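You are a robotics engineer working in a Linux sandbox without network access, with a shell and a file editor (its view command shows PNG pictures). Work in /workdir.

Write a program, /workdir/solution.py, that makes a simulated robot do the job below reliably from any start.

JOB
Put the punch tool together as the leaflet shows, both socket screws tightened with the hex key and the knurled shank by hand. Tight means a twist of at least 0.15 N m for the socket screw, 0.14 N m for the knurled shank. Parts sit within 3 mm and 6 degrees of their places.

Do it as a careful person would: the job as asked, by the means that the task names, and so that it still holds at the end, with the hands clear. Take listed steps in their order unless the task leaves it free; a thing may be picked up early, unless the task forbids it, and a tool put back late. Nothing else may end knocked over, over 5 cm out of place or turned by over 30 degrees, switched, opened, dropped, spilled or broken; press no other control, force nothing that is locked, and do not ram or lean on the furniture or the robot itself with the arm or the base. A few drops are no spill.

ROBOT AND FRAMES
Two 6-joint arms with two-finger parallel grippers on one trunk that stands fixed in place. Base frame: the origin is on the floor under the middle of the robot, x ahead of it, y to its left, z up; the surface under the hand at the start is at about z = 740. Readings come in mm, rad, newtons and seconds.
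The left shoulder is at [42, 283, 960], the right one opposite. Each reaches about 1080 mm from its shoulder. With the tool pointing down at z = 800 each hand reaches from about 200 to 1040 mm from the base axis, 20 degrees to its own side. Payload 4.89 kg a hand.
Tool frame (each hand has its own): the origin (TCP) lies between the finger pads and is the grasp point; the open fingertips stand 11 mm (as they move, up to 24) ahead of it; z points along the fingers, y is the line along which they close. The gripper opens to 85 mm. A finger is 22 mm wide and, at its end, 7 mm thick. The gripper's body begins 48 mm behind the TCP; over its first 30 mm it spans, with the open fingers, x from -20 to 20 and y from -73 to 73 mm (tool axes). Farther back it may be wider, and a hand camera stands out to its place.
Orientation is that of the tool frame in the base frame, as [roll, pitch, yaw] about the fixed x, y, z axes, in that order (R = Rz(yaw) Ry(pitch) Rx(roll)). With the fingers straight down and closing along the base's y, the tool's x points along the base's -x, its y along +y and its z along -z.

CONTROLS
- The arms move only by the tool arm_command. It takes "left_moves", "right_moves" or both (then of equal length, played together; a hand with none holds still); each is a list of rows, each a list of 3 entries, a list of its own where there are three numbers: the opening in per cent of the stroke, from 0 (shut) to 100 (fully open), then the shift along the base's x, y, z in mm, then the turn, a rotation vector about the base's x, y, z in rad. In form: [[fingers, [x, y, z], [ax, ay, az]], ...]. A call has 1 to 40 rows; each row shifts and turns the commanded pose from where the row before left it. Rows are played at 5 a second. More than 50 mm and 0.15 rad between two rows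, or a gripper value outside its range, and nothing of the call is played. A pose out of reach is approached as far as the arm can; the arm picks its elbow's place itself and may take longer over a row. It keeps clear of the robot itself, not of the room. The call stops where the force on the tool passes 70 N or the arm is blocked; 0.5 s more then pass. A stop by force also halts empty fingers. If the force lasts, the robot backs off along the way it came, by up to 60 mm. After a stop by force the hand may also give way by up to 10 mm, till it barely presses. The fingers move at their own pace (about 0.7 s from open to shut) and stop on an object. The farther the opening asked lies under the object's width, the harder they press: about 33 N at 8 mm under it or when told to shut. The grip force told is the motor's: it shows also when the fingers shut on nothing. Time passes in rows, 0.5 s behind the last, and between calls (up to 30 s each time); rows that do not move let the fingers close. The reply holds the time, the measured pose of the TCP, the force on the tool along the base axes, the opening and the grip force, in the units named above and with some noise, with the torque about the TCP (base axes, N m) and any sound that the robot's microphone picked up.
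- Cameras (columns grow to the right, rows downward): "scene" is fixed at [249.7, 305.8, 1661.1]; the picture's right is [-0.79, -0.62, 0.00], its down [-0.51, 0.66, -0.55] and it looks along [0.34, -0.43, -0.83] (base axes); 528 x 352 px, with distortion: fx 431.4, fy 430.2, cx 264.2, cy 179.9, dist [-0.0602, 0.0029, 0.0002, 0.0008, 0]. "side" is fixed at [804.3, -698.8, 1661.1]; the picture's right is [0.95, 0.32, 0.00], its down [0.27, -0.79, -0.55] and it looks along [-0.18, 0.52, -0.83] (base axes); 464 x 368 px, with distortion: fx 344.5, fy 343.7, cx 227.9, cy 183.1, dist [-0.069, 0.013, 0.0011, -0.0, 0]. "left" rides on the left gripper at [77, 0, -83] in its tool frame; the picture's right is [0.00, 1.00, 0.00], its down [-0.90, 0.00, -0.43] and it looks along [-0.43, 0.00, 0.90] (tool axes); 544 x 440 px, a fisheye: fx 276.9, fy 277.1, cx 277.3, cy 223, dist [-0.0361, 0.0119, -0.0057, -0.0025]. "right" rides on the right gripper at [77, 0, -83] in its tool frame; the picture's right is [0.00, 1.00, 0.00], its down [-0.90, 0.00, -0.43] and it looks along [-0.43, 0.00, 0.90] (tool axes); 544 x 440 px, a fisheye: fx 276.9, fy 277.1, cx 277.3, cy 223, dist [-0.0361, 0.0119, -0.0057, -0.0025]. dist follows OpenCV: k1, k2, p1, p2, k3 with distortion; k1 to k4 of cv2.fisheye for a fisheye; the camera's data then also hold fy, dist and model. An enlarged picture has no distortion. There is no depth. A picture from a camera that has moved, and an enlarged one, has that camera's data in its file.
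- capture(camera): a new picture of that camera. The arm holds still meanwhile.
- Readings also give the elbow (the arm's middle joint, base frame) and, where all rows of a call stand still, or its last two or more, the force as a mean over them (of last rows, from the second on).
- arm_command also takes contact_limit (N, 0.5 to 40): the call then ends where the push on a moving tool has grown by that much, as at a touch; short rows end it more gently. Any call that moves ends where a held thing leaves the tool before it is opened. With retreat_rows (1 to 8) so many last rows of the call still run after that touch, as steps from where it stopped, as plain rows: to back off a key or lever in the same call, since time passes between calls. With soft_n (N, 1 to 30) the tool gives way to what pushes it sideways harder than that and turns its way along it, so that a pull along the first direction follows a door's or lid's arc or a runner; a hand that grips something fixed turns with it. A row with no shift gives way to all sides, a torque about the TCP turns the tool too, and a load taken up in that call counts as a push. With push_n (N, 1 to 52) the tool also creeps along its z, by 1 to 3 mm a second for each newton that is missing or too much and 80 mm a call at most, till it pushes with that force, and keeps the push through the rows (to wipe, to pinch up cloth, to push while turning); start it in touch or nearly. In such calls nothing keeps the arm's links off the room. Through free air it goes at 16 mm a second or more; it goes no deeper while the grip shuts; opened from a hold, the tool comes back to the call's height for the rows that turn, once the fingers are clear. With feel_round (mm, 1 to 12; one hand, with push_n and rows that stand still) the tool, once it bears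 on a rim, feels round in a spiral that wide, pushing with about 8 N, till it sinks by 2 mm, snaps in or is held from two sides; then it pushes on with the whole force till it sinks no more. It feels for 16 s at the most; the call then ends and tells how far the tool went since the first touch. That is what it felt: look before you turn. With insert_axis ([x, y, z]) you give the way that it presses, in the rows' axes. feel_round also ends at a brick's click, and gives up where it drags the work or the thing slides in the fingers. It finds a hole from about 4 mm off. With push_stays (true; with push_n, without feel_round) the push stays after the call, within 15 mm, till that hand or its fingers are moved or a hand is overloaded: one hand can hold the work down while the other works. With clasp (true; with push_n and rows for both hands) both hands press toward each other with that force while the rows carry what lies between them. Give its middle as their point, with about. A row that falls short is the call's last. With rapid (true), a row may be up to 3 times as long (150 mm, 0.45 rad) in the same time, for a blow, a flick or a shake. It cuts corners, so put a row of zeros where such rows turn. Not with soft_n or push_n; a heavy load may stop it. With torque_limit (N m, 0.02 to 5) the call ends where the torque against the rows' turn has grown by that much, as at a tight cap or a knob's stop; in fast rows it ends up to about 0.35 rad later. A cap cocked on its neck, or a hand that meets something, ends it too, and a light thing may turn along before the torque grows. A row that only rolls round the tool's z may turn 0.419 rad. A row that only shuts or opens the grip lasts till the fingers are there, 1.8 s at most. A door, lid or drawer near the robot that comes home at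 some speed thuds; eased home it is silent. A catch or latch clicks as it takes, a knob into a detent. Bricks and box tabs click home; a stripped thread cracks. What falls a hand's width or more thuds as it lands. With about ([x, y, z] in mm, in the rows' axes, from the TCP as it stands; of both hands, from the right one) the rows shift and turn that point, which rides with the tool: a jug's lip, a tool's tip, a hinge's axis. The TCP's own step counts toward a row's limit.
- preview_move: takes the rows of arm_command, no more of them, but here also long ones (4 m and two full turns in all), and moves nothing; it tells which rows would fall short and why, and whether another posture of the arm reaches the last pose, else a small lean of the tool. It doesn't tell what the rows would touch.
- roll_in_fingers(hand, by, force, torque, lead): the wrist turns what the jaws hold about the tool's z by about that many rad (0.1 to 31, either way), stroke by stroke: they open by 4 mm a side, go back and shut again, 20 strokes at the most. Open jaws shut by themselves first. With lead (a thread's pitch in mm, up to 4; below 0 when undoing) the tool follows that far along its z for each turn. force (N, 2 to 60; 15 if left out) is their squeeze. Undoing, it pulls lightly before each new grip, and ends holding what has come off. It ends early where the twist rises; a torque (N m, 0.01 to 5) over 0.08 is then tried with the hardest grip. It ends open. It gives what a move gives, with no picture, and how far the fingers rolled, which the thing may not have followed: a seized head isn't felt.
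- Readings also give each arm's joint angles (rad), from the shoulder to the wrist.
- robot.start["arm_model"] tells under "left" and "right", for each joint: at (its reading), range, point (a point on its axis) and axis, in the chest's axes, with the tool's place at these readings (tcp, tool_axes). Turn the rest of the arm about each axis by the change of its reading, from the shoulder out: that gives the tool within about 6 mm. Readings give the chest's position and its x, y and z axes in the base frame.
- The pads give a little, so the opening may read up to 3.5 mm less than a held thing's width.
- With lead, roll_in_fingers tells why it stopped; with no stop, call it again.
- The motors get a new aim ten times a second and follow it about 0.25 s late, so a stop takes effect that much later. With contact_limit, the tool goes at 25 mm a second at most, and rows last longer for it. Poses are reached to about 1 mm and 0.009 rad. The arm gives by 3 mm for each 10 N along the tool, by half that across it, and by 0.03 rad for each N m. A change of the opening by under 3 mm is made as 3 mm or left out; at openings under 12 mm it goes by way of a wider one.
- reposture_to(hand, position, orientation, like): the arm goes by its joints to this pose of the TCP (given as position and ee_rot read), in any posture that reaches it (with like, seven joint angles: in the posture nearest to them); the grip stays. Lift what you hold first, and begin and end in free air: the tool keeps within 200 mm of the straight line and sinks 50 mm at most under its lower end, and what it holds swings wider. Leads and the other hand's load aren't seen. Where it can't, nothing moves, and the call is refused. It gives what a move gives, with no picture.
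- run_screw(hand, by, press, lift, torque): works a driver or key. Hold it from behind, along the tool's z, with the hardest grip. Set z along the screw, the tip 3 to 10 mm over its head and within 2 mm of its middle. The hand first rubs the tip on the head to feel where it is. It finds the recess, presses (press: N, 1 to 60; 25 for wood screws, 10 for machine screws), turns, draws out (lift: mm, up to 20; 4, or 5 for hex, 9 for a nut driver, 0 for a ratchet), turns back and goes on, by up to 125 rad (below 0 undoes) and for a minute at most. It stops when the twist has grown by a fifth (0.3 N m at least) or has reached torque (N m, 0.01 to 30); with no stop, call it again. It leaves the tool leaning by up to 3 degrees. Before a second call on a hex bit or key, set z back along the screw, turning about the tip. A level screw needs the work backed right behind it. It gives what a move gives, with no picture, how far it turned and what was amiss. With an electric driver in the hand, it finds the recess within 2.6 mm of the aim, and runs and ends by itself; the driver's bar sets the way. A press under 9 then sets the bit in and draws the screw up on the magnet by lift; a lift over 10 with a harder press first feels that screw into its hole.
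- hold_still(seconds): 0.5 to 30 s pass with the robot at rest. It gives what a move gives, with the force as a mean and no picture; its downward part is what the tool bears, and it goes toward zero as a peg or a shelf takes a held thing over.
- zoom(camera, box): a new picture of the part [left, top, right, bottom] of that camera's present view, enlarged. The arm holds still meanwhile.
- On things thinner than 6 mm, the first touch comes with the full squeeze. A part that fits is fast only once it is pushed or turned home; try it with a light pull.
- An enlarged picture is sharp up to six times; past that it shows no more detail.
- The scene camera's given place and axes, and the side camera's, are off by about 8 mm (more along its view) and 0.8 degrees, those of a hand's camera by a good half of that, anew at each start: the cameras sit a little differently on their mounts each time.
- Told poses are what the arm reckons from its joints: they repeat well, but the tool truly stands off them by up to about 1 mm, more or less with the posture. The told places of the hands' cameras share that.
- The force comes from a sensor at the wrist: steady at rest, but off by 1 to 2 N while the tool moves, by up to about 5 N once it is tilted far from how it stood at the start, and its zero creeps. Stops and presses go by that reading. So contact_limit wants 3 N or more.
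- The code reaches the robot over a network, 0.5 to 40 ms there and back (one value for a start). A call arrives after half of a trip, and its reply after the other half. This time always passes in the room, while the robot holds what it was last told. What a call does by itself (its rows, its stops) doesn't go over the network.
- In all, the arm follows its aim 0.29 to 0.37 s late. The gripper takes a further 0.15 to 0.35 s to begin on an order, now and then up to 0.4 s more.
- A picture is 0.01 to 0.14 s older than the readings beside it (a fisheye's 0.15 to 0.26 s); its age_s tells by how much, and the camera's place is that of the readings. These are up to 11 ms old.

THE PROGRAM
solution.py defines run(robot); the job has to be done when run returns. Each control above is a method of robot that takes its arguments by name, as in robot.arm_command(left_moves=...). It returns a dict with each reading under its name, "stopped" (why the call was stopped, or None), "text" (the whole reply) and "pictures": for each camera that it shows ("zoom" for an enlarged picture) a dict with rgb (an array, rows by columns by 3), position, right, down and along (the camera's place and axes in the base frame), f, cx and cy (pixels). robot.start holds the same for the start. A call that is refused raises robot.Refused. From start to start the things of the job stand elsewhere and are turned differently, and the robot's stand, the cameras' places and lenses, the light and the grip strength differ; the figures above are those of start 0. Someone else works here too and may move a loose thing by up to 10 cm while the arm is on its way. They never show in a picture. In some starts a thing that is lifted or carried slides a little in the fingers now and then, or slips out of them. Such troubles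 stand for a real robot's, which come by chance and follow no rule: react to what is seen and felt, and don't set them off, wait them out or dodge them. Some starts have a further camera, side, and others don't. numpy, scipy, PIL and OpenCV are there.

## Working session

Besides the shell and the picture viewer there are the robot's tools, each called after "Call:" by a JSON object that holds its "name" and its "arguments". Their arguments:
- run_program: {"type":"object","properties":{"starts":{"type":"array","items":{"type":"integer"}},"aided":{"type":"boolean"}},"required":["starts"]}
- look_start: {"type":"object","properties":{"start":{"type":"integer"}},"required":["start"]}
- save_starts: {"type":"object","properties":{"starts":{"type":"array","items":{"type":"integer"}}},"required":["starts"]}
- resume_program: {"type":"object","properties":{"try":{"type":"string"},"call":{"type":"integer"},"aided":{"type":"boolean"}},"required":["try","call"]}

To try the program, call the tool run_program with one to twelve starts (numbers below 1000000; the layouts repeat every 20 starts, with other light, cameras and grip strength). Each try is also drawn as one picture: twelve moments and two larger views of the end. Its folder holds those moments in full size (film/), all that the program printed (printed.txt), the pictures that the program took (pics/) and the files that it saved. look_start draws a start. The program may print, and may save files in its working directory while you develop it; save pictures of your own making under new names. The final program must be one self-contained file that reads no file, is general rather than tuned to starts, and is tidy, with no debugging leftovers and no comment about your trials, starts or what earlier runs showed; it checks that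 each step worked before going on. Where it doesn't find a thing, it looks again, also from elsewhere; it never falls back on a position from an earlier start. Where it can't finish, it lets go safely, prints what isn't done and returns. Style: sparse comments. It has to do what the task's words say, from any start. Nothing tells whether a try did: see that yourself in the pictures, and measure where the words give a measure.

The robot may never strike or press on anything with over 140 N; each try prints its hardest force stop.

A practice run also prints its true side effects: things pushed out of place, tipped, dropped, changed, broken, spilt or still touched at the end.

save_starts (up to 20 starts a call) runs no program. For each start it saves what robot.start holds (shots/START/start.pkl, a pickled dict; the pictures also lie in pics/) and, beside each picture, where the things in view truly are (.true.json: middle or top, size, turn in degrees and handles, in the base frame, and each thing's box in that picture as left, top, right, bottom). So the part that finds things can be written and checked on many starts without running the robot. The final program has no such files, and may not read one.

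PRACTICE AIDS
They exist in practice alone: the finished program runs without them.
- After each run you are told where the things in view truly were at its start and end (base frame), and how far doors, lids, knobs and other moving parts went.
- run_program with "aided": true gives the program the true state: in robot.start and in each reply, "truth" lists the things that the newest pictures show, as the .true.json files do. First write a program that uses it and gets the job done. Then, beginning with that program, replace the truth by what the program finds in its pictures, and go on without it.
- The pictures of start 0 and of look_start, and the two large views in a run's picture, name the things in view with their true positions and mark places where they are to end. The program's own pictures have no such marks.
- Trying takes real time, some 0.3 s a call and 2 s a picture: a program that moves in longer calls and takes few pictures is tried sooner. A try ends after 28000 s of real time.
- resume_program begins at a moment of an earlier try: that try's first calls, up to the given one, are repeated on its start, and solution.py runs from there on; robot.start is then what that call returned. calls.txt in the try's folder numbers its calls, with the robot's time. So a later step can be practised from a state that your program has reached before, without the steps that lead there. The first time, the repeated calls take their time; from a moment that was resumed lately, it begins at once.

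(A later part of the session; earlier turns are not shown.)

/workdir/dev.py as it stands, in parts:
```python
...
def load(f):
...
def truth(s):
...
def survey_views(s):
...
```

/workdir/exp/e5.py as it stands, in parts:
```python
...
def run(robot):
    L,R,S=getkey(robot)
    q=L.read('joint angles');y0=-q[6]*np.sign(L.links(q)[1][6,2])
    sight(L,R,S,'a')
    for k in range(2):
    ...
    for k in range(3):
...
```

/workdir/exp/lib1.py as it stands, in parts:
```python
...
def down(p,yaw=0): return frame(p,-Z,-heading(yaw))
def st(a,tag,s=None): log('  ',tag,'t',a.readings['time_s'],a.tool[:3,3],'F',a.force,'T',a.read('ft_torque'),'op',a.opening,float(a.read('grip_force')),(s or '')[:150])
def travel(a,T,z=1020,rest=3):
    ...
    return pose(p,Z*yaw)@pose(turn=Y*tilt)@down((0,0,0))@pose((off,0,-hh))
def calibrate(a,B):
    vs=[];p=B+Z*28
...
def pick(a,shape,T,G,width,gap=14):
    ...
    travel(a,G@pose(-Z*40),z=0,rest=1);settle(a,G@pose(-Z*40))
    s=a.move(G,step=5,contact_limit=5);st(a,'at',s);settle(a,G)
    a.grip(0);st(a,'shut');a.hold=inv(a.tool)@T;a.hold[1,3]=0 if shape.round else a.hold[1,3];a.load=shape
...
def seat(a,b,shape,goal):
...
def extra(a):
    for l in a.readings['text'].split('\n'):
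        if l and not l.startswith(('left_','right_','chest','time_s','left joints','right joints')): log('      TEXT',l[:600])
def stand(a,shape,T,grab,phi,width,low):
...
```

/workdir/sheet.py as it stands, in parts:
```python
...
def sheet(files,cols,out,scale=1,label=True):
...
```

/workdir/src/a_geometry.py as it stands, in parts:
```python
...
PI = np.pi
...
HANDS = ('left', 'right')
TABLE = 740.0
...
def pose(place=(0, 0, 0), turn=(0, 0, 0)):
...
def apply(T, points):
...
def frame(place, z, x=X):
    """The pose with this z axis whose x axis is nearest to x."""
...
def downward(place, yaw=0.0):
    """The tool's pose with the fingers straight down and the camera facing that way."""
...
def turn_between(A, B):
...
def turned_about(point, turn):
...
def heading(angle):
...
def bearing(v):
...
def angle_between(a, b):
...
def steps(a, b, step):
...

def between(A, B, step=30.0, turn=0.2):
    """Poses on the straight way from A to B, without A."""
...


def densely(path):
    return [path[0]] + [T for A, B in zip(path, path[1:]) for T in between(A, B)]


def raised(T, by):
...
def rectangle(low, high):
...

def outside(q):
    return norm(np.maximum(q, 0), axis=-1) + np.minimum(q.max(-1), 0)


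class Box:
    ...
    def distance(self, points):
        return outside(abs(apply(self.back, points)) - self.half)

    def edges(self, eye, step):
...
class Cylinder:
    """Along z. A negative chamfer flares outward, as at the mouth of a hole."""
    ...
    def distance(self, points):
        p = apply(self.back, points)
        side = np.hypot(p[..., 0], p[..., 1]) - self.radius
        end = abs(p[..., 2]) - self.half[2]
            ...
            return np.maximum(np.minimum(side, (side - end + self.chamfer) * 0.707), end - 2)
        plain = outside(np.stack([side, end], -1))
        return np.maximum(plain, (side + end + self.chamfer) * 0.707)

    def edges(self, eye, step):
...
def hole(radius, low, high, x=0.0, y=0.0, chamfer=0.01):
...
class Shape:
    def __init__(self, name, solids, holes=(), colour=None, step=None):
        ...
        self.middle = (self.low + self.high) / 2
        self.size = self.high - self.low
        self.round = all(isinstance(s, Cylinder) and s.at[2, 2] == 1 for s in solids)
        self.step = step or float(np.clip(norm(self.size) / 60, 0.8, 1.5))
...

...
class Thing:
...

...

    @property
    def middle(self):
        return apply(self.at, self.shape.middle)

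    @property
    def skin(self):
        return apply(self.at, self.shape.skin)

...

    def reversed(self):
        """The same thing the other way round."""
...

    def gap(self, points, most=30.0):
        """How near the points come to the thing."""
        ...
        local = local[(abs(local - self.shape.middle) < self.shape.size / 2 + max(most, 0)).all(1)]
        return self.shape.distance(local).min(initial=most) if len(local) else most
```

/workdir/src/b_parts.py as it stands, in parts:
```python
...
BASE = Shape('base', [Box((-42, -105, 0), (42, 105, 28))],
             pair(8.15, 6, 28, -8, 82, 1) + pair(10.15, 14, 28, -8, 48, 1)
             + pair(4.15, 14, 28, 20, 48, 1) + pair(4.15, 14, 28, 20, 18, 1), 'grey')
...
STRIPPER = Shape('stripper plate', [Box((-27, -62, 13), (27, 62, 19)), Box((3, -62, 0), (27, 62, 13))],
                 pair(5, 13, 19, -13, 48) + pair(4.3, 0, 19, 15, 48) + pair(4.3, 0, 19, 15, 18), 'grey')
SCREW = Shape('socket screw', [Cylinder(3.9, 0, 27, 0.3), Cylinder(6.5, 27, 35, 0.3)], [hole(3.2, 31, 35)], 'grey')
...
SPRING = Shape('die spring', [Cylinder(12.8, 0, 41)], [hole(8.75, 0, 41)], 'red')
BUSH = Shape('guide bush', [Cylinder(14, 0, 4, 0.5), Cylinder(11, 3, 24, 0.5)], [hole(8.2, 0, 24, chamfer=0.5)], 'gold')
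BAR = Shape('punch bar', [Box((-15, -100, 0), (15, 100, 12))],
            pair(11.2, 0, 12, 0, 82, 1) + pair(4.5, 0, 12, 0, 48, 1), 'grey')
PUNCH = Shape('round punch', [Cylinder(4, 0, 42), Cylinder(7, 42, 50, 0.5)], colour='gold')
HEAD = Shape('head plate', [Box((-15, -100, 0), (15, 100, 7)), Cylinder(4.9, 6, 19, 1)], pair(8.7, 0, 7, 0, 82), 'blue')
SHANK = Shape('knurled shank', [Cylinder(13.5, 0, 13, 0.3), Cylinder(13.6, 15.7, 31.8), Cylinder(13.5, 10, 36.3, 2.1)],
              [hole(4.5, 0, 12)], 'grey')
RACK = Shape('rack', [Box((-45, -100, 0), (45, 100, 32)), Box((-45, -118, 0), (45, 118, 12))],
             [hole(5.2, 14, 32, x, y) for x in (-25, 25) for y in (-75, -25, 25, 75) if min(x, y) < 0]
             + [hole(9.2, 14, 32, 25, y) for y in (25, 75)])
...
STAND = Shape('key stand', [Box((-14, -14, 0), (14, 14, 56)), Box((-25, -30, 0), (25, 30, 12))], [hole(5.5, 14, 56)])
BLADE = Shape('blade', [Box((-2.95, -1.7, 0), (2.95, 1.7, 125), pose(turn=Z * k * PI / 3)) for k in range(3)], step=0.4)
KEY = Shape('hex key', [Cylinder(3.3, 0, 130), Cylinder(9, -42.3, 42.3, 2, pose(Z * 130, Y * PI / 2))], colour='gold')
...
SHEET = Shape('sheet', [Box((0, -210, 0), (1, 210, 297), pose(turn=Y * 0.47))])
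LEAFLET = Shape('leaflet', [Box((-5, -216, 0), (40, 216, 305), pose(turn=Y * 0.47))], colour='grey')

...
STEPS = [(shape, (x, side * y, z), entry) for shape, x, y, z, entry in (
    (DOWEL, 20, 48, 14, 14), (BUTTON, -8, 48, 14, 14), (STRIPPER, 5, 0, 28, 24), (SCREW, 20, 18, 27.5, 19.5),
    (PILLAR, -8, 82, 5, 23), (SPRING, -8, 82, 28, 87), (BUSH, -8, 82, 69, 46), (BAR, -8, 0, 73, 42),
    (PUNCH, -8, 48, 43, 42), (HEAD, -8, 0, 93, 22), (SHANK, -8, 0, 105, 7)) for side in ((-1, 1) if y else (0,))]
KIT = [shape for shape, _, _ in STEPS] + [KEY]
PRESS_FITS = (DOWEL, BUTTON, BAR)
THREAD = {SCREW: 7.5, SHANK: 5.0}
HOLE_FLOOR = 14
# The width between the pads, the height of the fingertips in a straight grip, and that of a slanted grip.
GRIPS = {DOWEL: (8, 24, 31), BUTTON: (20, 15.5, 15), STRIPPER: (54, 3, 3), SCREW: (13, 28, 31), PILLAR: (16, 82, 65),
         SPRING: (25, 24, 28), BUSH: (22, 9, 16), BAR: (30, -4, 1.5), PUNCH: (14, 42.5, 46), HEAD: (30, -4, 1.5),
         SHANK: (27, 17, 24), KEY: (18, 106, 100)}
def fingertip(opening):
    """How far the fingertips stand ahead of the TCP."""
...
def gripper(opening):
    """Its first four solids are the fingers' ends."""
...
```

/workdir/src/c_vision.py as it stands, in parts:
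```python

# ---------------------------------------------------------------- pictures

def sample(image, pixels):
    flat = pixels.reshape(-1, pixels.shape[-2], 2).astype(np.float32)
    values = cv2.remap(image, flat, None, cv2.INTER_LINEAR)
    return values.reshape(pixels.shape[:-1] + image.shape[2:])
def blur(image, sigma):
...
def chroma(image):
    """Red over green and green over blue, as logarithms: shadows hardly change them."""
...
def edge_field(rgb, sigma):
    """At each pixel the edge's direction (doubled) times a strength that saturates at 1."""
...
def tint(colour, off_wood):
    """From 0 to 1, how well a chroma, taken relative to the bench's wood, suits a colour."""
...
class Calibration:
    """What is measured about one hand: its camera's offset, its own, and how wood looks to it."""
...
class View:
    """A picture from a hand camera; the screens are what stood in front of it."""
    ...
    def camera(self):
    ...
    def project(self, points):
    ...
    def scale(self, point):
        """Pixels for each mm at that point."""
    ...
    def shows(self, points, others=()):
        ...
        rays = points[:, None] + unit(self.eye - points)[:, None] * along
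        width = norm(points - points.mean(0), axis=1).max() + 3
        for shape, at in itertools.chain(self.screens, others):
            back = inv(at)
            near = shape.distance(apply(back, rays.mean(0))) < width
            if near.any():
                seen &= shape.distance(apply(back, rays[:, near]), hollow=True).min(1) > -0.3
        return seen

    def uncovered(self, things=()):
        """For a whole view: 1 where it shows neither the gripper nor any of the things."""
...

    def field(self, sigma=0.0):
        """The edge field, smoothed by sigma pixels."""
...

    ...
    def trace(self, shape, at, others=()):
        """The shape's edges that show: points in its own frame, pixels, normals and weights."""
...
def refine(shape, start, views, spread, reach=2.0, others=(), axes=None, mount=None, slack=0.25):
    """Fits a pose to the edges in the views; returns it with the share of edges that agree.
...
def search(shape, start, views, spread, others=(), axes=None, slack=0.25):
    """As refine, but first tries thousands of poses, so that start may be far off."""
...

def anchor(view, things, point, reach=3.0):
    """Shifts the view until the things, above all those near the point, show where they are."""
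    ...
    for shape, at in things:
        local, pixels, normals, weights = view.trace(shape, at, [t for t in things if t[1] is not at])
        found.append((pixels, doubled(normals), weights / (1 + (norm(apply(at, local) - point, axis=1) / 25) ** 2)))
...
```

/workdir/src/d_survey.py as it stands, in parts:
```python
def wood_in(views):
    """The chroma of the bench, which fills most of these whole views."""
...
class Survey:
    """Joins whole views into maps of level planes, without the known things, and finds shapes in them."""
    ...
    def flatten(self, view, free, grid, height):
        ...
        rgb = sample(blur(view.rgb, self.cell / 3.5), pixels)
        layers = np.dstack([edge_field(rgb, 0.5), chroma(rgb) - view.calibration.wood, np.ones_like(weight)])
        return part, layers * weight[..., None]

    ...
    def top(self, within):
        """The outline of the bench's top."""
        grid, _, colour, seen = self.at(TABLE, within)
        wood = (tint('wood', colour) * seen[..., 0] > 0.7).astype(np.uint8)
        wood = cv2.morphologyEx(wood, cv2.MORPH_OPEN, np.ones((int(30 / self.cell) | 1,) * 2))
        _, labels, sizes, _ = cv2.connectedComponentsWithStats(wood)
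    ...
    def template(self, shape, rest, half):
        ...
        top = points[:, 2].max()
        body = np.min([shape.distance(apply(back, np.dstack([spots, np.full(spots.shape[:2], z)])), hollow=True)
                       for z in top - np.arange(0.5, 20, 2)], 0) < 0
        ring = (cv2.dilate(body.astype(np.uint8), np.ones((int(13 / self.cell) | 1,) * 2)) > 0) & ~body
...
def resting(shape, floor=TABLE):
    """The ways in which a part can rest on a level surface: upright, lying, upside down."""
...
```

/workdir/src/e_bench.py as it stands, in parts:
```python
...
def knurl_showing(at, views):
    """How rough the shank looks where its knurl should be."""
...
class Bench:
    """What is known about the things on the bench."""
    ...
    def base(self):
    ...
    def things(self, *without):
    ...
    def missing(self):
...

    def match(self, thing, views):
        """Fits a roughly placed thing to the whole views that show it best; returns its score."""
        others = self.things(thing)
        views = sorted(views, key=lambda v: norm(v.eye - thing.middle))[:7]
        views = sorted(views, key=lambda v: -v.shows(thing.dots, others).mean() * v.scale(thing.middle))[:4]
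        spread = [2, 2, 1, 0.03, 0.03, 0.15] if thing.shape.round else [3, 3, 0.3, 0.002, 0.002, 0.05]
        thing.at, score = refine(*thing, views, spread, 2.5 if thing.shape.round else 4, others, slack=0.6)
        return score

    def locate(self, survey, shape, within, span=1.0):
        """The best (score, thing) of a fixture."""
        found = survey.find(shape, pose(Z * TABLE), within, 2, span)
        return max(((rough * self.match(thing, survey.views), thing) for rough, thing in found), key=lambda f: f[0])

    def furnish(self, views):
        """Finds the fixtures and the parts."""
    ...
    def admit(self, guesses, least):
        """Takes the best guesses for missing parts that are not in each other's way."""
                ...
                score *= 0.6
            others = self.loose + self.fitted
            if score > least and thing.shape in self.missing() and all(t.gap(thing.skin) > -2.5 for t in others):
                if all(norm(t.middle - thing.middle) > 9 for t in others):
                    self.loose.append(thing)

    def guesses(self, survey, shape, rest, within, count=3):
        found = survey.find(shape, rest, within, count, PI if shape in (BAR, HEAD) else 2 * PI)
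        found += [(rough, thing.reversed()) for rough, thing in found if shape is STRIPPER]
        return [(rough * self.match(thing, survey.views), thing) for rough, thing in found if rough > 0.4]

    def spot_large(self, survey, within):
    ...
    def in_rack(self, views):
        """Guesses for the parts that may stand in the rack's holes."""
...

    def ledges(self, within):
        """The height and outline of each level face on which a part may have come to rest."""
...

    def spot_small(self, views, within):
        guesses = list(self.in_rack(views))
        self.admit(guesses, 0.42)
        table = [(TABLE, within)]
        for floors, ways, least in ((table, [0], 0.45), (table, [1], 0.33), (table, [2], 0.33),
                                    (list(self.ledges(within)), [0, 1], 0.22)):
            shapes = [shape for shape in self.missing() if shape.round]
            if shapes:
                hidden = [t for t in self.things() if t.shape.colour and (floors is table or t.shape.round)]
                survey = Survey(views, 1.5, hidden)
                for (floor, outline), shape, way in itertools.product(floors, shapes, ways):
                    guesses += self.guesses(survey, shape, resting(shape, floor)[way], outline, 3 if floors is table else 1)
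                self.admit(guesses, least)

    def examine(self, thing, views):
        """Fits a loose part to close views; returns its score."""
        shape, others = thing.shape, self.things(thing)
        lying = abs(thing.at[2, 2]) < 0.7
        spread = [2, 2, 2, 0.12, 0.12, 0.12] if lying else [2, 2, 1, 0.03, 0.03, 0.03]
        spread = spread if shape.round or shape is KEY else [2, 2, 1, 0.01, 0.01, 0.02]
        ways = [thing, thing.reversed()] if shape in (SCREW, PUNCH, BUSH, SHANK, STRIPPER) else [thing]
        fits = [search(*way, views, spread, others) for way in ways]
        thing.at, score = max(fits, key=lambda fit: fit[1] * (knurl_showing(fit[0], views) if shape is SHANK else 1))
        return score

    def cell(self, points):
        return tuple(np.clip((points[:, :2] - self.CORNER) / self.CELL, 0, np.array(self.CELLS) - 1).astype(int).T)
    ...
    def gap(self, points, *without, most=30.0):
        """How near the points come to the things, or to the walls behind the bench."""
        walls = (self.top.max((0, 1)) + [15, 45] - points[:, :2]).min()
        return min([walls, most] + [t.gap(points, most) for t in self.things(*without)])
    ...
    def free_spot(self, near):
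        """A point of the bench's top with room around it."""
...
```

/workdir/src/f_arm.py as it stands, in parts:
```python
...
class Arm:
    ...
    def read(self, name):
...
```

```bash
cd /workdir && python3 - <<'E'
p='src/a_geometry.py';s=open(p).read()
s=s.replace('''def outside(q):
    return norm(np.maximum(q, 0), axis=-1) + np.minimum(q.max(-1), 0)
''','''def outside(*beyond):
    """The signed distance from a body, given how far a point lies beyond each of its faces."""
    return np.sqrt(sum(np.maximum(b, 0) ** 2 for b in beyond)) + np.minimum(functools.reduce(np.maximum, beyond), 0)
''').replace("return outside(abs(apply(self.back, points)) - self.half)","p = apply(self.back, points)\n        return outside(*(abs(p[..., i]) - self.half[i] for i in range(3)))")
s=s.replace('''        plain = outside(np.stack([side, end], -1))
        return np.maximum(plain, (side''','''        return np.maximum(outside(side, end), (side''')
s=s.replace("        self.size = self.high - self.low\n","        self.size, self.bounds = self.high - self.low, Box(self.low, self.high)\n")
open(p,'w').write(s)
p='src/c_vision.py';s=open(p).read()
s=s.replace('''        width = norm(points - points.mean(0), axis=1).max() + 3
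        for shape, at in itertools.chain(self.screens, others):
            back = inv(at)
            near = shape.distance(apply(back, rays.mean(0))) < width
            if near.any():
                seen &= shape.distance(apply(back, rays[:, near]), hollow=True).min(1) > -0.3
''','''        middle, width = rays.mean(0), norm(points - points.mean(0), axis=1).max() + 3
        for shape, at in itertools.chain(self.screens, others):
            back = inv(at)
            if shape.bounds.distance(apply(back, middle)).min() < width:
                near = shape.distance(apply(back, middle)) < width
                seen &= shape.distance(apply(back, rays[:, near]), hollow=True).min(1, initial=1) > -0.3
''')
open(p,'w').write(s)
p='src/b_parts.py';s=open(p).read()
s=s.replace("""[Cylinder(13.5, 0, 13, 0.3), Cylinder(13.6, 15.7, 31.8), Cylinder(13.5, 10, 36.3, 2.1)],
              [hole(4.5, 0, 12)], 'grey')""","[Cylinder(13.5, 0, 13, 0.3), Cylinder(13.4, 2, 36.3, 2)], colour='grey')")
s=s.replace("[Box((-5, -216, 0), (40, 216, 305), pose(turn=Y * 0.47))], colour='grey')","[Box((-4, y - 36, 0), (20, y + 36, 305), pose(turn=Y * 0.47))\n                            for y in steps(-216, 216, 72)], colour='grey')")
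open(p,'w').write(s)
p='src/d_survey.py';s=open(p).read()
s=s.replace("wood = cv2.morphologyEx(wood, cv2.MORPH_OPEN, np.ones((int(30 / self.cell) | 1,) * 2))","wood = cv2.erode(cv2.medianBlur(wood, 5), np.ones((int(50 / self.cell) | 1,) * 2))").replace('''"""The outline of the bench's top."""''','''"""The outline of the bench's top, 25 mm in from its edges."""''')
open(p,'w').write(s)
p='src/e_bench.py';s=open(p).read()
s=s.replace("[15, 45]","[40, 70]")
a=s.index('    def ledges(');b=s.index('    def examine(')
s=s[:a]+'''    def spot_small(self, views, within):
        """Looks in the rack, on the bench's top, on the wooden fixtures, and last on the plates."""
        guesses = list(self.in_rack(views))
        self.admit(guesses, 0.42)

        def look(floors, ways, count, under=None):
            shapes = [shape for shape in self.missing() if shape.round]
            if shapes:
                survey = Survey(views, 2, [t for t in self.things(under) if t.shape.colour or not under])
                for (floor, outline), shape, way in itertools.product(floors, shapes, ways):
                    found = self.guesses(survey, shape, resting(shape, floor)[way], outline, count)
                    doubt = 0.6 if under and under.shape.colour == shape.colour else 1
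                    guesses.extend((doubt * score, thing) for score, thing in found)

        for way, least in enumerate((0.42, 0.3, 0.3)):
            look([(TABLE, within)], [way], 4)
            self.admit(guesses, least)
        flat = [t for t in self.things() if not t.shape.round and t.shape not in (LEAFLET, KEY)]
        for wooden in (True, False):
            for under in (t for t in flat if wooden == (t.shape.colour is None)):
                faces = [apply(under.at, skin) for skin in under.shape.skins]
                floors = [(face[:, 2].max(), cv2.convexHull(np.float32(face[:, :2]))) for face in faces]
                look([f for f in floors if cv2.intersectConvexConvex(f[1], within)[0] > 0], [0, 1], 2, under)
            self.admit(guesses, 0.19)

'''+s[b:]
s=s.replace('''        spread = [2, 2, 1, 0.03, 0.03, 0.15] if thing.shape.round else [3, 3, 0.3, 0.002, 0.002, 0.05]
        thing.at, score = refine(*thing, views, spread, 2.5 if thing.shape.round else 4, others, slack=0.6)
''','''        if thing.shape.round and thing.lying:
            thing.at, score = search(*thing, views, [2.5, 2.5, 2, 0.15, 0.15, 0.15], others, slack=0.6)
        elif thing.shape.round:
            thing.at, score = refine(*thing, views, [2, 2, 1, 0.03, 0.03, 0.01], 2.5, others, slack=0.6)
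        else:
            thing.at, score = refine(*thing, views, [3, 3, 0.3, 0.002, 0.002, 0.05], 4, others, slack=0.6)
''').replace('''        lying = abs(thing.at[2, 2]) < 0.7
''','').replace("0.12] if lying else","0.12] if thing.lying else")
open(p,'w').write(s)
p='src/a_geometry.py';s=open(p).read()
s=s.replace('''    @property
    def dots(self):''','''    @property
    def lying(self):
        return abs(self.at[2, 2]) < 0.8

    @property
    def dots(self):''')
open(p,'w').write(s)
E
cat > b9.sh <<'E'
export OMP_NUM_THREADS=1 OPENBLAS_NUM_THREADS=1; (python3 t9.py 20 22 25 26 27 28 > /tmp/o1 2>&1 &  python3 t9.py 31 33 35 36 37 39 >/tmp/o2 2>&1; wait); cat /tmp/o1 /tmp/o2 | sed 's/np.float64//g; s/\.0\b//g' | tr -d "',"
E
sh b9.sh
```

```text
20 42 missing [] off [socket screw 5] {key : [-38 388] tres: [121 -279]} [(screw [672 -46 745] (0.2)) (shank [439 -166 754] (0)) (screw [672 -11 756] (0.4))]
22 49 missing [] off [] {key : [-38 389] tres: [122 -278]} [(screw [693 -72 746] (0.1)) (screw [670 7 757] (0.2)) (shank [523 -338 755] (-0))]
25 37 missing [] off [] {key : [-38 389] tres: [121 -278]} [(screw [615 89 772] (1)) (screw [640 -60 745] (0.2)) (shank [654 -220 756] (0))]
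26 51 missing [] off [round punch 71] {key : [-37 388] tres: [124 -277]} [(screw [665 88 773] (1)) (screw [688 -46 748] (0.1)) (shank [467 -407 755] (0))]
27 38 missing [] off [] {key : [-37 389] tres: [122 -277]} [(screw [676 78 747] (0.1)) (screw [623 211 745] (0.1)) (shank [638 -242 755] (0))]
28 44 missing [] off [] {key : [-38 389] tres: [122 -279]} [(screw [701 174 744] (0.1)) (screw [705 266 746] (0.1)) (shank [534 -203 754] (0))]
31 37 missing [] off [] {key : [-33 389] tres: [122 -278]} [(screw [611 246 745] (0.1)) (screw [633 148 745] (0.1)) (shank [542 -203 754] (0))]
33 30 missing [] off [] {key : [-38 389] tres: [122 -279]} [(screw [714 239 772] (1)) (screw [715 189 772] (1)) (shank [438 -140 755] (0))]
35 37 missing [] off [] {key : [-38 389] tres: [122 -278]} [(screw [615 89 773] (1)) (screw [663 -46 746] (0.2)) (shank [516 -366 755] (0))]
36 47 missing [] off [guide bush 399] {key : [-36 379] tres: [122 -279]} [(screw [621 169 746] (0.1)) (screw [610 93 746] (0.2)) (shank [442 -253 754] (0))]
37 36 missing [] off [] {key : [-38 389] tres: [122 -278]} [(screw [564 106 745] (0.2)) (screw [584 140 746] (0.1)) (shank [379 -249 755] (-0.1))]
39 47 missing [] off [] {key : [-37 389] tres: [122 -278]} [(screw [632 198 745] (0.1)) (shank [510 -347 756] (0.1)) (screw [638 97 753] (0.5))]
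```

```bash
cd /workdir && cat >> dev.py <<'E'
SHAPES={v.name:v for v in list(globals().values()) if isinstance(v,Shape)}
def bench_of(s):
    f,l,top=pickle.load(open(s if isinstance(s,str) else f'/tmp/bench{s}.pkl','rb'));b=Bench();b.top=top
    b.fixed={SHAPES[n]:Thing(SHAPES[n],T) for n,T in f};b.loose=[Thing(SHAPES[n],T) for n,T in l];return b
E
cat > t11.py <<'E'
from dev import *
out=[]
for s,name in ((26,'round punch'),(36,'guide bush')):
    vs,B=survey_views(s);b=bench_of(s)
    x=max((x for x in truth(s) if x['name']==name),key=lambda x:min(norm(t.middle-x['centre']) for t in b.loose));print(x['centre'],b.top.min(0),b.top.max(0),[(t.middle,t.at[2,2]) for t in b.loose if t.shape.name==name])
    th=Thing(SHAPES[name],pose((*x['centre'][:2],740)))
    for v in sorted(vs,key=lambda v:norm(v.eye-th.middle))[:5]:
        v.rgb=(v.rgb*(.6+.4*v.uncovered(b.things()))[...,None]).astype(np.uint8);u=v.project(th.middle).astype(int)
        out.append(cv2.resize(np.pad(v.rgb,((50,50),(50,50),(0,0)))[u[1]:u[1]+100,u[0]:u[0]+100,::-1],(280,280)))
sheet(out,5,'/tmp/a.png')
E
python3 t11.py
```

```text
[830.0, 29.0, 765.0] [[ 252. -821.]] [[1026.  526.]] [(array([760.83,  43.59, 766.31]), np.float64(0.9998162323708419)), (array([670.43, 205.63, 757.06]), np.float64(-0.02707269928295354))]
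[482.0, 17.0, 752.0] [[ 246. -764.]] [[1023.  622.]] [(array([ 618.5 , -357.65,  751.96]), np.float64(0.9999080940378655)), (array([ 785.13, -759.59,  751.04]), np.float64(0.8445296059105777))]Traceback (most recent call last):
  File "/workdir/t11.py", line 9, in <module>
    out.append(cv2.resize(np.pad(v.rgb,((50,50),(50,50),(0,0)))[u[1]:u[1]+100,u[0]:u[0]+100,::-1],(280,280)))
               ~~~~~~~~~~^^^^^^^^^^^^^^^^^^^^^^^^^^^^^^^^^^^^^^^^^^^^^^^^^^^^^^^^^^^^^^^^^^^^^^^^^^^^^^^^^^^
cv2.error: OpenCV(4.12.0) /io/opencv/modules/imgproc/src/resize.cpp:4208: error: (-215:Assertion failed) !ssize.empty() in function 'resize'
```

View /tmp/a.png

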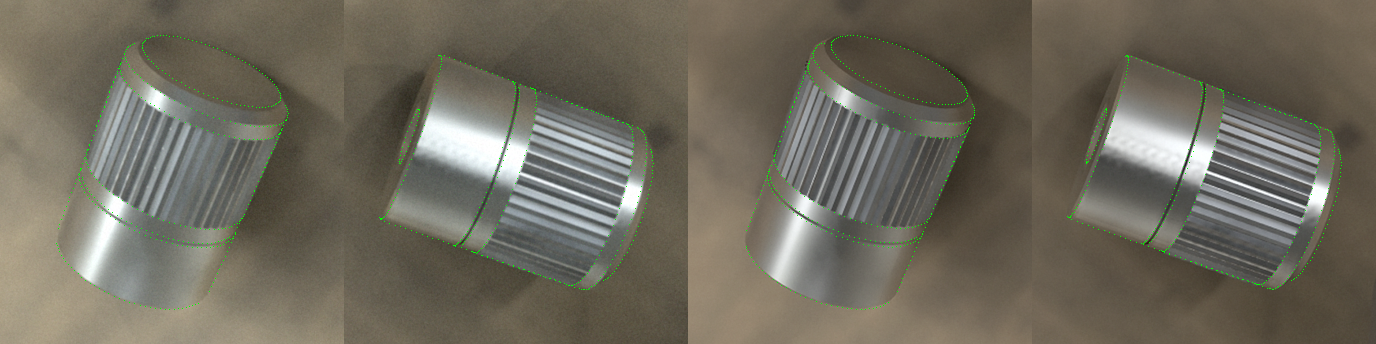

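```bash
cd /workdir && sed -i 's/np.pad(v.rgb,((50,50),(50,50),(0,0)))\[u\[1\]:u\[1\]+100,u\[0\]:u\[0\]+100,::-1\]/cv2.getRectSubPix(v.rgb,(100,100),tuple(map(float,u)))[...,::-1]/' t11.py && python3 t11.py >/dev/null
```

```text
(no output)
```

View /tmp/a.png

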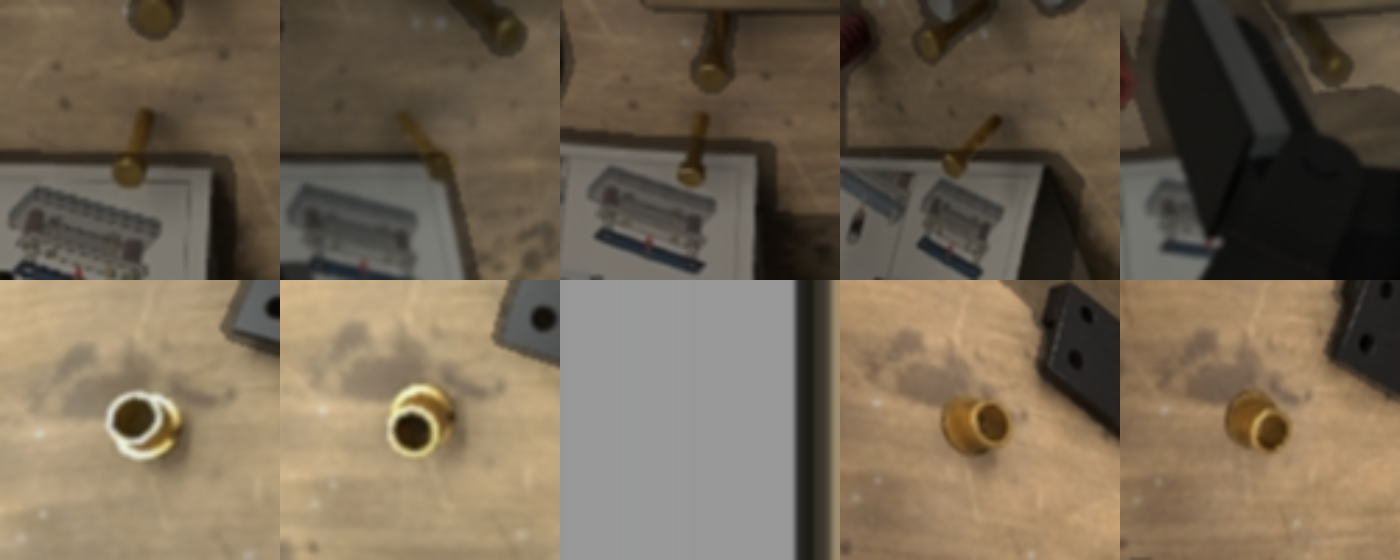

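```bash
cd /workdir && python3 - <<'E'
p='src/c_vision.py';s=open(p).read()
a=s.index('    def uncovered(');b=s.index('    def field(')
s=s[:a]+'''    def covered(self, things, rim):
        mask = np.zeros(self.rgb.shape[:2], np.uint8)
        for shape, at in things:
            for skin in shape.skins:
                sight = apply(inv(self.camera) @ at, skin)
                points = apply(at, skin[sight[:, 2] > np.maximum(25, 0.5 * norm(sight, axis=1))])
                if len(points):
                    hull = cv2.convexHull(np.round(self.project(points)).astype(np.int32))
                    cv2.polylines(cv2.fillConvexPoly(mask, hull, 1), [hull], True, 1, rim)
        return mask > 0

    def uncovered(self, things=()):
        """For a whole view: 1 where it shows neither the gripper nor any of the things."""
        free = np.zeros(self.rgb.shape[:2], np.float32)
        cv2.circle(free, tuple(self.centre.astype(int).tolist()), int(0.9 * self.focal[0]), 1, -1)
        if things:
            colour = chroma(self.rgb) - self.calibration.wood
            vivid = cv2.dilate(blur(sum(tint(c, colour) for c in VIVID), 1), np.ones((15, 15))) > 0.6
            free *= (vivid | ~self.covered(things, 3)) & ~self.covered([t for t in things if t.shape.colour in VIVID], 3)
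        return free * ~self.covered(self.screens, 11)

'''+s[b:]
s=s.replace("# ---------------------------------------------------------------- pictures\n","# ---------------------------------------------------------------- pictures\n\nVIVID = ('gold', 'red')\n\n")
open(p,'w').write(s)
p='src/d_survey.py';s=open(p).read()
s=s.replace("        layers = np.dstack([edge_field(rgb, 0.5)","        weight[rgb[..., 1] > 235] *= 0.1\n        layers = np.dstack([edge_field(rgb, 0.5)")
s=s.replace("z)])), hollow=True)\n","z)])), not shape.round)\n")
open(p,'w').write(s)
E
sh b9.sh | cut -c1-60
```

```text
20 38 missing [] off [socket screw 39] {key : [-38 388] tres
22 37 missing [] off [socket screw 83] {key : [-38 389] tres
25 33 missing [] off [] {key : [-38 389] tres: [121 -278]} [
26 36 missing [] off [] {key : [-37 388] tres: [124 -277]} [
27 32 missing [] off [] {key : [-37 389] tres: [122 -277]} [
28 23 missing [] off [] {key : [-38 389] tres: [122 -279]} [
31 36 missing [] off [] {key : [-33 389] tres: [122 -278]} [
33 29 missing [] off [] {key : [-38 389] tres: [122 -279]} [
35 32 missing [] off [] {key : [-38 389] tres: [122 -278]} [
36 33 missing [] off [] {key : [-36 379] tres: [122 -279]} [
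37 31 missing [] off [] {key : [-38 389] tres: [122 -278]} [
39 32 missing [] off [round punch 13] {key : [-37 389] tres:
```

```bash
cd /workdir && cat /tmp/o1 /tmp/o2 | grep -E '^(20|22|39)' | cut -d'}' -f2 | sed 's/np.float64//g; s/\.0\b//g' | tr -d "',"; export OMP_NUM_THREADS=1 OPENBLAS_NUM_THREADS=1; ( (python3 t10.py 20 screw; python3 t10.py 39 'd punch') > /tmp/o1 2>&1 &  (python3 t10.py 22 screw ) >/tmp/o2 2>&1; wait); cat /tmp/o1 /tmp/o2 | grep -v '^$'
```

```text
 [(screw [672 -46 745] (0.2)) (shank [439 -166 754] (0)) (screw [706 -369 743] (0.4))]
 [(screw [841 28 751] (-0.6)) (screw [693 -72 746] (0.1)) (shank [523 -338 755] (-0))]
 [(screw [632 198 745] (0.1)) (screw [766 -262 744] (0)) (shank [510 -347 756] (0.1))]
[('screw', [672.0, -8.0, 752.0])]
20 screw z740 u1 (0.92*0.28 587,-332) (0.85*0.27 656,2) (0.84*0.29 460,-83) (0.72*0.22 436,-176)
20 screw z743 u0 (1.00*0.54 672,-46) (0.85*0.38 706,-369) (0.79*0.30 433,-163) (0.77*0.38 758,-505)
[('punch', [697.0, 66.0, 746.0]), ('punch', [784.0, 174.0, 765.0])]
39 punch z740 u1 (1.16*0.59 784,173) (1.02*0.15 410,-713) (0.93*0.26 759,-130) (0.90*0.24 709,198)
39 punch z743 u0 (0.77*0.55 698,78) (0.68*0.42 697,-248) (0.68*0.41 733,-251) (0.66*0.37 720,313)
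[('screw', [670.0, 7.0, 757.0])]
22 screw z740 u1 (1.05*0.30 557,-431) (1.02*0.47 698,-382) (0.80*0.25 595,-316) (0.79*0.15 813,26)
22 screw z743 u0 (1.01*0.56 693,-71) (0.81*0.71 840,28) (0.74*0.29 522,-341)
```

```bash
cd /workdir && python3 - <<'E'
p='src/c_vision.py';s=open(p).read()
s=s.replace("np.ones((15, 15))) > 0.6","np.ones((15, 15))) > 0.85")
open(p,'w').write(s)
p='src/a_geometry.py';s=open(p).read()
s=s.replace("def gap(self, points, most=30.0):","def gap(self, points, most=30.0, hollow=False):").replace("self.shape.distance(local).min","self.shape.distance(local, hollow).min")
open(p,'w').write(s)
p='src/e_bench.py';s=open(p).read()
s=s.replace('''            others = self.loose + self.fitted
            if score > least and thing.shape in self.missing() and all(t.gap(thing.skin) > -2.5 for t in others):
                if all(norm(t.middle - thing.middle) > 9 for t in others):
                    self.loose.append(thing)
''','''            if score > least and thing.shape in self.missing() and not self.clashes(thing):
                self.loose.append(thing)

    def clashes(self, thing, depth=3.0):
        return any(t.gap(thing.skin, hollow=not t.shape.round) < -depth or norm(t.middle - thing.middle) < 9
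                   for t in self.things(thing))
''').replace("for rough, thing in found if rough > 0.4]","for rough, thing in found\n                if rough > 0.4 and not self.clashes(thing, 5.5)]")
a=s.index('    def match(');b=s.index('    def locate(')
s=s[:a]+'''    def match(self, thing, views):
        """Fits a roughly placed thing to the whole views that show it best; returns its score."""
        others = self.things(thing)
        shown = {v: v.shows(thing.dots, others).mean() for v in sorted(views, key=lambda v: norm(v.eye - thing.middle))[:7]}
        views = sorted(shown, key=lambda v: -shown[v] * v.scale(thing.middle))[:4]
        if thing.lying:
            thing.at, score = search(*thing, views, [2.5, 2.5, 4, 0.15, 0.15, 0.01], others, thing.axes, 0.6)
        elif thing.shape.round:
            thing.at, score = refine(*thing, views, [2, 2, 1, 0.03, 0.03, 0.01], 2.5, others, slack=0.6)
        else:
            thing.at, score = refine(*thing, views, [3, 3, 0.3, 0.002, 0.002, 0.05], 4, others, slack=0.6)
        return score * min(1.0, 0.3 + shown[views[0]])

'''+s[b:]
a=s.index('        spread = [2, 2, 2, 0.12');b=s.index('        ways = [thing,')
s=s[:a]+'''        spread = [2, 2, 5, 0.12, 0.12, 0.01] if thing.lying else [2, 2, 1, 0.03, 0.03, 0.03]
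        spread = spread if shape.round or shape is KEY else [2, 2, 1, 0.01, 0.01, 0.02]
'''+s[b:]
s=s.replace("fits = [search(*way, views, spread, others) for way in ways]","fits = [search(*way, views, spread, others, thing.axes) for way in ways]")
s=s.replace("        found += [(rough, thing.reversed()) for rough, thing in found if shape is STRIPPER]\n","        found += [(rough, thing.reversed()) for rough, thing in found[:2] if shape is STRIPPER or shape is PUNCH and thing.lying]\n")
open(p,'w').write(s)
p='src/a_geometry.py';s=open(p).read()
s=s.replace('''    @property
    def lying(self):''','''    @property
    def axes(self):
        return self.at @ pose(self.shape.middle)

    @property
    def lying(self):''')
open(p,'w').write(s)
E
sh b9.sh | sed 's/{.*}//'
```

```text
20 27 missing [] off [socket screw 39]  [(screw [672 -46 745] (0.2)) (shank [439 -166 754] (0)) (screw [672 -46 745] (0.2))]
22 39 missing [] off [socket screw 83]  [(screw [693 -72 746] (0.1)) (screw [693 -72 746] (0.1)) (shank [523 -338 755] (-0))]
25 29 missing [] off []  [(screw [615 89 772] (1)) (screw [615 89 772] (1)) (shank [654 -220 755] (0))]
26 33 missing [] off []  [(screw [665 88 773] (1)) (screw [665 88 773] (1)) (shank [467 -408 754] (-0))]
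27 37 missing [] off []  [(screw [676 78 747] (0.1)) (screw [623 211 745] (0.1)) (shank [638 -242 754] (-0))]
28 34 missing [] off []  [(screw [701 174 745] (0.1)) (screw [705 266 745] (0.1)) (shank [534 -202 754] (0))]
31 26 missing [] off []  [(screw [611 246 745] (0.1)) (screw [633 148 745] (0.1)) (shank [542 -203 755] (0))]
33 29 missing [] off []  [(screw [714 239 772] (1)) (screw [715 189 772] (1)) (shank [438 -140 755] (0))]
35 30 missing [] off []  [(screw [615 89 773] (1)) (screw [615 89 773] (1)) (shank [516 -366 755] (0))]
36 38 missing [] off []  [(screw [621 169 746] (0.1)) (screw [610 93 746] (0.1)) (shank [442 -253 754] (0))]
37 35 missing [] off []  [(screw [564 106 744] (0.1)) (screw [584 139 746] (0.1)) (shank [379 -249 755] (-0.1))]
39 42 missing [] off [round punch 140]  [(screw [632 198 745] (0.1)) (shank [510 -347 756] (0.1)) (screw [632 198 745] (0.1))]
```

```bash
cd /workdir && python3 - <<'E'
p='src/e_bench.py';s=open(p).read()
s=s.replace("                   for t in self.things(thing))\n","                   for t in self.things())\n").replace("for rough, thing in found\n                if rough > 0.4 and not self.clashes(thing, 5.5)]","for rough, thing in found\n                if rough > 0.4 and self.gap(thing.middle[None]) > 0]")
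s=s.replace("def clashes(self, thing, depth=3.0):","def clashes(self, thing):").replace("< -depth or","< -3.5 or")
open(p,'w').write(s)
E
sh b9.sh | sed 's/{.*}//'
```

```text
20 40 missing [] off []  [(screw [672 -46 745] (0.2)) (shank [439 -166 754] (0)) (screw [673 -9 753] (0.5))]
22 38 missing [] off []  [(screw [693 -72 746] (0.1)) (screw [670 7 757] (0.2)) (shank [523 -338 755] (-0))]
25 28 missing [] off []  [(screw [615 89 772] (1)) (screw [640 -60 746] (0.2)) (shank [654 -220 755] (0))]
26 32 missing [] off []  [(screw [665 88 773] (1)) (screw [688 -46 748] (0.1)) (shank [467 -408 754] (-0))]
27 33 missing [] off []  [(screw [676 78 747] (0.1)) (screw [623 211 745] (0.1)) (shank [638 -242 754] (-0))]
28 32 missing [] off []  [(screw [701 174 745] (0.1)) (screw [705 266 745] (0.1)) (shank [534 -202 754] (0))]
31 36 missing [] off []  [(screw [611 246 745] (0.1)) (screw [633 148 745] (0.1)) (shank [542 -203 755] (0))]
33 26 missing [] off []  [(screw [714 239 772] (1)) (screw [715 189 772] (1)) (shank [438 -140 755] (0))]
35 29 missing [] off []  [(screw [615 89 773] (1)) (screw [663 -46 746] (0.2)) (shank [516 -366 755] (0))]
36 32 missing [] off []  [(screw [621 169 746] (0.1)) (screw [610 93 746] (0.1)) (shank [442 -253 754] (0))]
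37 31 missing [] off []  [(screw [564 106 744] (0.1)) (screw [584 139 746] (0.1)) (shank [379 -249 755] (-0.1))]
39 44 missing [] off []  [(screw [632 198 745] (0.1)) (shank [510 -347 756] (0.1)) (screw [638 97 752] (0.5))]
```

```bash
cd /workdir && cat > src/f_arm.py <<'E'


# ---------------------------------------------------------------- the arms

class Trouble(Exception):
    """A step has not worked."""


class Dropped(Trouble):
    """The load has left the fingers."""


class Arm:
    """One arm with its gripper and camera. The readings are shared between both arms."""

    def __init__(self, robot, side, readings):
        self.robot, self.side, self.readings = robot, side, readings
        self.sign = 1 if side == 'left' else -1
        self.model = {k: np.array(v, float) for k, v in robot.start['arm_model'][side].items()}
        self.chest = pose(readings['chest position'])
        self.chest[:3, :3] = np.transpose(readings['chest axes'])
        self.flange = frame(self.model['tcp'], *self.model['tool_axes'][[2, 0]])
        self.calibration = Calibration()
        self.lens = View(robot.start['pictures'][side], self.calibration)
        self.camera = inv(self.tool) @ self.lens.told
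        self.aim, self.asked = self.tool, 85.0
        self.held, self.gripped = None, 0.0

    def read(self, name):
        return np.array(self.readings[f'{self.side}_{name}'], float)

    @property
    def place(self):
        return self.read('position') + self.calibration.bias

    @property
    def tool(self):
        return pose(self.place, Rotation.from_euler('xyz', self.read('ee_rot')).as_rotvec())

    @property
    def force(self):
        return self.read('contact_force')

    @property
    def opening(self):
        return float(self.read('opening'))

    @property
    def load(self):
        return Thing(self.held.shape, self.tool @ self.held.at)

    def call(self, control, **arguments):
        try:
            reply = getattr(self.robot, control)(**arguments)
        except self.robot.Refused as refusal:
            raise Trouble(f'{control} was refused: {refusal}') from None
        self.readings.update(reply)
        # The arm stops in steps of about a millimetre, so its aim is reckoned from the rows.
        miss = self.place - self.aim[:3, 3] - np.sum([row[1] for row in arguments.get(f'{self.side}_moves', ())], 0)
        self.aim = pose(-0.8 * miss * (abs(miss) < 1.2)) @ self.tool
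        if self.held and self.opening < 0.85 * self.gripped - 2:
            lost, self.held = self.held, None
            raise Dropped(f'the {lost.shape.name} slipped out of the fingers')
        return reply

    def rows(self, path, step=48.0, turn=0.14, pause=0):
        """Rows that lead from the present pose through the path."""
        rows = []
        for A, B in zip([self.aim, *path], path):
            shift, spin = B[:3, 3] - A[:3, 3], turn_between(A, B)
            n = int(max(norm(shift) / step, norm(spin) / turn)) + 1
            rows += self.still(pause * bool(rows) * (n > 1)) + [[self.asked / 0.85, (shift / n).tolist(), (spin / n).tolist()]] * n
        return rows

    def still(self, count):
        return [[self.asked / 0.85, [0, 0, 0], [0, 0, 0]]] * count

    def play(self, rows, **options):
        """Returns why the arm stopped early, if it did."""
        for first in range(0, len(rows), 40):
            stopped = self.call('arm_command', **{f'{self.side}_moves': rows[first:first + 40]}, **options)['stopped']
            if stopped:
                return stopped
        return None

    def move(self, *path, step=48.0, turn=0.14, pause=0, rest=0, **options):
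        return self.play(self.rows(path, step, turn, pause) + self.still(rest), **options)

    def shift(self, by, **options):
        return self.move(pose(by) @ self.aim, **options)

    def grip(self, opening):
        self.asked = float(np.clip(opening, 0, 85))
        self.play(self.still(1))

    def is_at(self, goal):
        return norm(self.place - goal[:3, 3]) < 4 and norm(turn_between(self.tool, goal)) < 0.05

    def lens_at(self, tool):
        self.lens.told = pose(-self.calibration.bias) @ tool @ self.camera
        return self.lens

    def picture(self, point=None, radius=None):
        """The whole view, or an enlarged one of a ball about the point."""
        if point is None:
            taken = self.call('capture', camera=self.side)['pictures'][self.side]
        else:
            lens = self.lens_at(self.tool)
            size = np.array(lens.rgb.shape[1::-1])
            half = int(np.clip(radius * lens.scale(point), 45, size.min() / 2 - 1))
            centre = np.clip(lens.project(point), half, size - half).astype(int)
            box = [*(centre - half).tolist(), *(centre + half).tolist()]
            taken = self.call('zoom', camera=self.side, box=box)['pictures']['zoom']
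        return View(taken, self.calibration, [Thing(gripper(round(self.opening)), self.tool)])

    def links(self, angles):
        """Each joint's point and axis, and the tool's pose, at these joint angles."""
        T, points, axes = self.chest, [], []
        for point, axis, change in zip(self.model['point'], self.model['axis'], angles - self.model['at']):
            points.append(apply(T, point))
            axes.append(T[:3, :3] @ axis)
            T = T @ turned_about(point, axis * change)
        return np.array(points), np.array(axes), T @ self.flange

    def solve(self, goal, angles):
        """The joint angles, near those given, that put the tool at the goal; None if out of reach."""
        for _ in range(8):
            points, axes, T = self.links(angles)
            error = np.r_[goal[:3, 3] - T[:3, 3], 300 * turn_between(T, goal)]
            if norm(error) < 2:
                low, high = self.model['range'].T
                inside = (abs(angles - (low + high) / 2) <= np.maximum((high - low) / 2 - 0.06, 1e-6)).all()
                return angles if inside and min(np.sin(angles[[3, 5]])) > 0.25 else None
            J = np.c_[np.cross(axes, T[:3, 3] - points), 300 * axes].T
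            angles = angles + J.T @ np.linalg.solve(J @ J.T + 25 * np.eye(6), error)
        return None

    def follow(self, path, angles):
        """The joint angles along the path; None if the arm cannot follow it."""
        postures = [angles]
        for goal in densely([self.links(angles)[2], *path], 60, 0.35)[1:]:
            postures.append(self.solve(goal, postures[-1]))
            if postures[-1] is None:
                return None
        return postures

    def posture(self, goal):
        postures = self.follow([downward(goal[:3, 3]), raised(goal, 120), goal], self.model['at'])
        return postures and postures[-1]

    def spine(self, angles):
        """Points along the middle of the forearm and the wrist."""
        points, _, T = self.links(angles)
        joints = [*points[3:6], points[6] - 100 * T[:3, 2], points[6] - 40 * T[:3, 2]]
        return np.vstack([np.linspace(a, b, n) for a, b, n in zip(joints, joints[1:], (9, 4, 4, 2))])

    def bulk(self, angles):
        """Balls that cover the arm and its gripper: their middles and radii."""
        spine, hand = self.spine(angles), apply(self.links(angles)[2], gripper(85).skin[::40])
        return np.vstack([spine, hand]), np.r_[np.full(len(spine), 65), np.full(len(hand), 25)]
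E
cat > src/g_handling.py <<'E'


# ---------------------------------------------------------------- looking and handling

TURNS = steps(-PI, PI, PI / 12) + PI / 24


def grasps(thing):
    """The ways to take the thing: (drawback, the tool's pose, the width between the pads)."""
    shape, at = thing
    (width, tips, grab), axis = GRIPS[shape], at[:3, 2]
    if axis[2] >= 0.8:
        turns = TURNS if shape.round else (0, PI) if shape is KEY else (-PI / 2, PI / 2)
        heights = [tips] if shape.round or shape is KEY else [tips, grab]
        for turn, height in itertools.product(turns, heights):
            yield 0.1 * (height - tips), at @ downward(Z * (height + fingertip(width)), turn), width
        slants = {0.5: 1.5} if shape.round else {}
    else:
        slants = {0.77: 0, 0.92: 0.5, 1.25: 2, PI / 2: 2, 1.9: 2.2} if thing.lying else {2.36: 0}
    if shape is KEY:
        width = 2 * KEY.solids[0].radius
    sides = [frame(0 * Z, axis, up)[:3, 0] for up in ([Z] if thing.lying else map(heading, TURNS[::2]))]
    for (slant, drawback), side, flip in itertools.product(slants.items(), sides, (1, -1)):
        s, c = np.sin(slant), np.cos(slant)
        along, across = -axis * c - side * s, axis * s - side * c
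        inset = min(width / 2 - 1.3, 11) / (s + abs(c))
        for edge in (np.sign(c),) if abs(c) > 0.1 else (-1, 0, 1):
            place = apply(at, Z * grab) - across * edge * (11 - inset) - along * (fingertip(width) - inset)
            yield drawback, frame(place, along, flip * across), width
    length = shape.size[2]
    if thing.lying and length < 55:
        for edge, flip, lift in itertools.product((-6, 0, 6), (1, -1), (0, 3)):
            across = flip * np.cross(axis, sides[0])
            place = thing.middle + across * edge + sides[0] * (fingertip(length) - shape.solids[0].radius + lift)
            yield 3 + lift / 5, frame(place, -sides[0], across), length


def plumb(tool, held, point):
    """The pose near this one at which the held thing stands upright on the point."""
    return frame(point, Z, (tool @ held.at)[:3, 0]) @ inv(held.at)


def vantage(point, yaw, height, tilt=0.0, offset=15.0):
    return pose(point, Z * yaw) @ pose(turn=Y * tilt) @ downward(0 * Z) @ pose((offset, 0, -height))


class Hands:
    """Moves the arms over the bench, finds things, takes them and lets them go."""

    def __init__(self, robot):
        readings = dict(robot.start)
        self.arms = [Arm(robot, side, readings) for side in HANDS]
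        self.bench, self.clue = Bench(), None

    def other(self, arm):
        return self.arms[arm is self.arms[0]]

    def arm_for(self, point):
        return self.arms[int(point[1] < self.bench.base[1, 3] + 30)]

    def apart(self, arm, angles):
        """The gap between the arm in this posture and the other as it stands."""
        other = self.other(arm)
        (mine, radii), (its, more) = arm.bulk(angles), other.bulk(other.read('joint angles'))
        return (norm(mine[:, None] - its, axis=2) - radii[:, None] - more).min()

    def reaches(self, arm, tool):
        angles = arm.posture(tool)
        if angles is None:
            return False
        spine = arm.spine(angles)
        return spine[:, 2].min() > TABLE + 95 and self.bench.gap(spine, most=80) > 60

    def best(self, arm, options):
        """Of (merit, tool pose, ...), the best that the arm can reach."""
        return next((o[1:] for o in sorted(options, key=lambda o: -o[0]) if self.reaches(arm, o[1])), None)

    def route(self, arm, goal, opening):
        """A way up, across and down to the goal, and the arm's postures on it."""
        points = [gripper(round(o)).skin[::2] for o in (arm.opening, opening)] + ([arm.held.skin] if arm.held else [])
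        start = arm.aim
        for shares in ([], [0.5], [0, 1]):
            way = [start, *(downward(start[:3, 3] * (1 - k) + goal[:3, 3] * k) for k in shares), goal]
            level = self.bench.level(np.vstack(points), densely(way))
            path = [raised(T, max(0, level - T[2, 3])) for T in way] + [goal]
            postures = arm.follow(path, arm.read('joint angles'))
            if postures:
                return path, postures
        raise Trouble(f'the {arm.side} arm finds no way to {goal[:3, 3].round()}')

    def travel(self, arm, goal, opening=None):
        """Goes through free air; an empty hand changes to the opening once it is clear."""
        for attempt in range(3):
            path, postures = self.route(arm, goal, arm.opening if opening is None else opening)
            other = self.other(arm)
            crowded = attempt == 2 or min(self.apart(arm, angles) for angles in postures[1:]) < 20
            if crowded and not other.held and not np.allclose(goal, self.parking(arm)):
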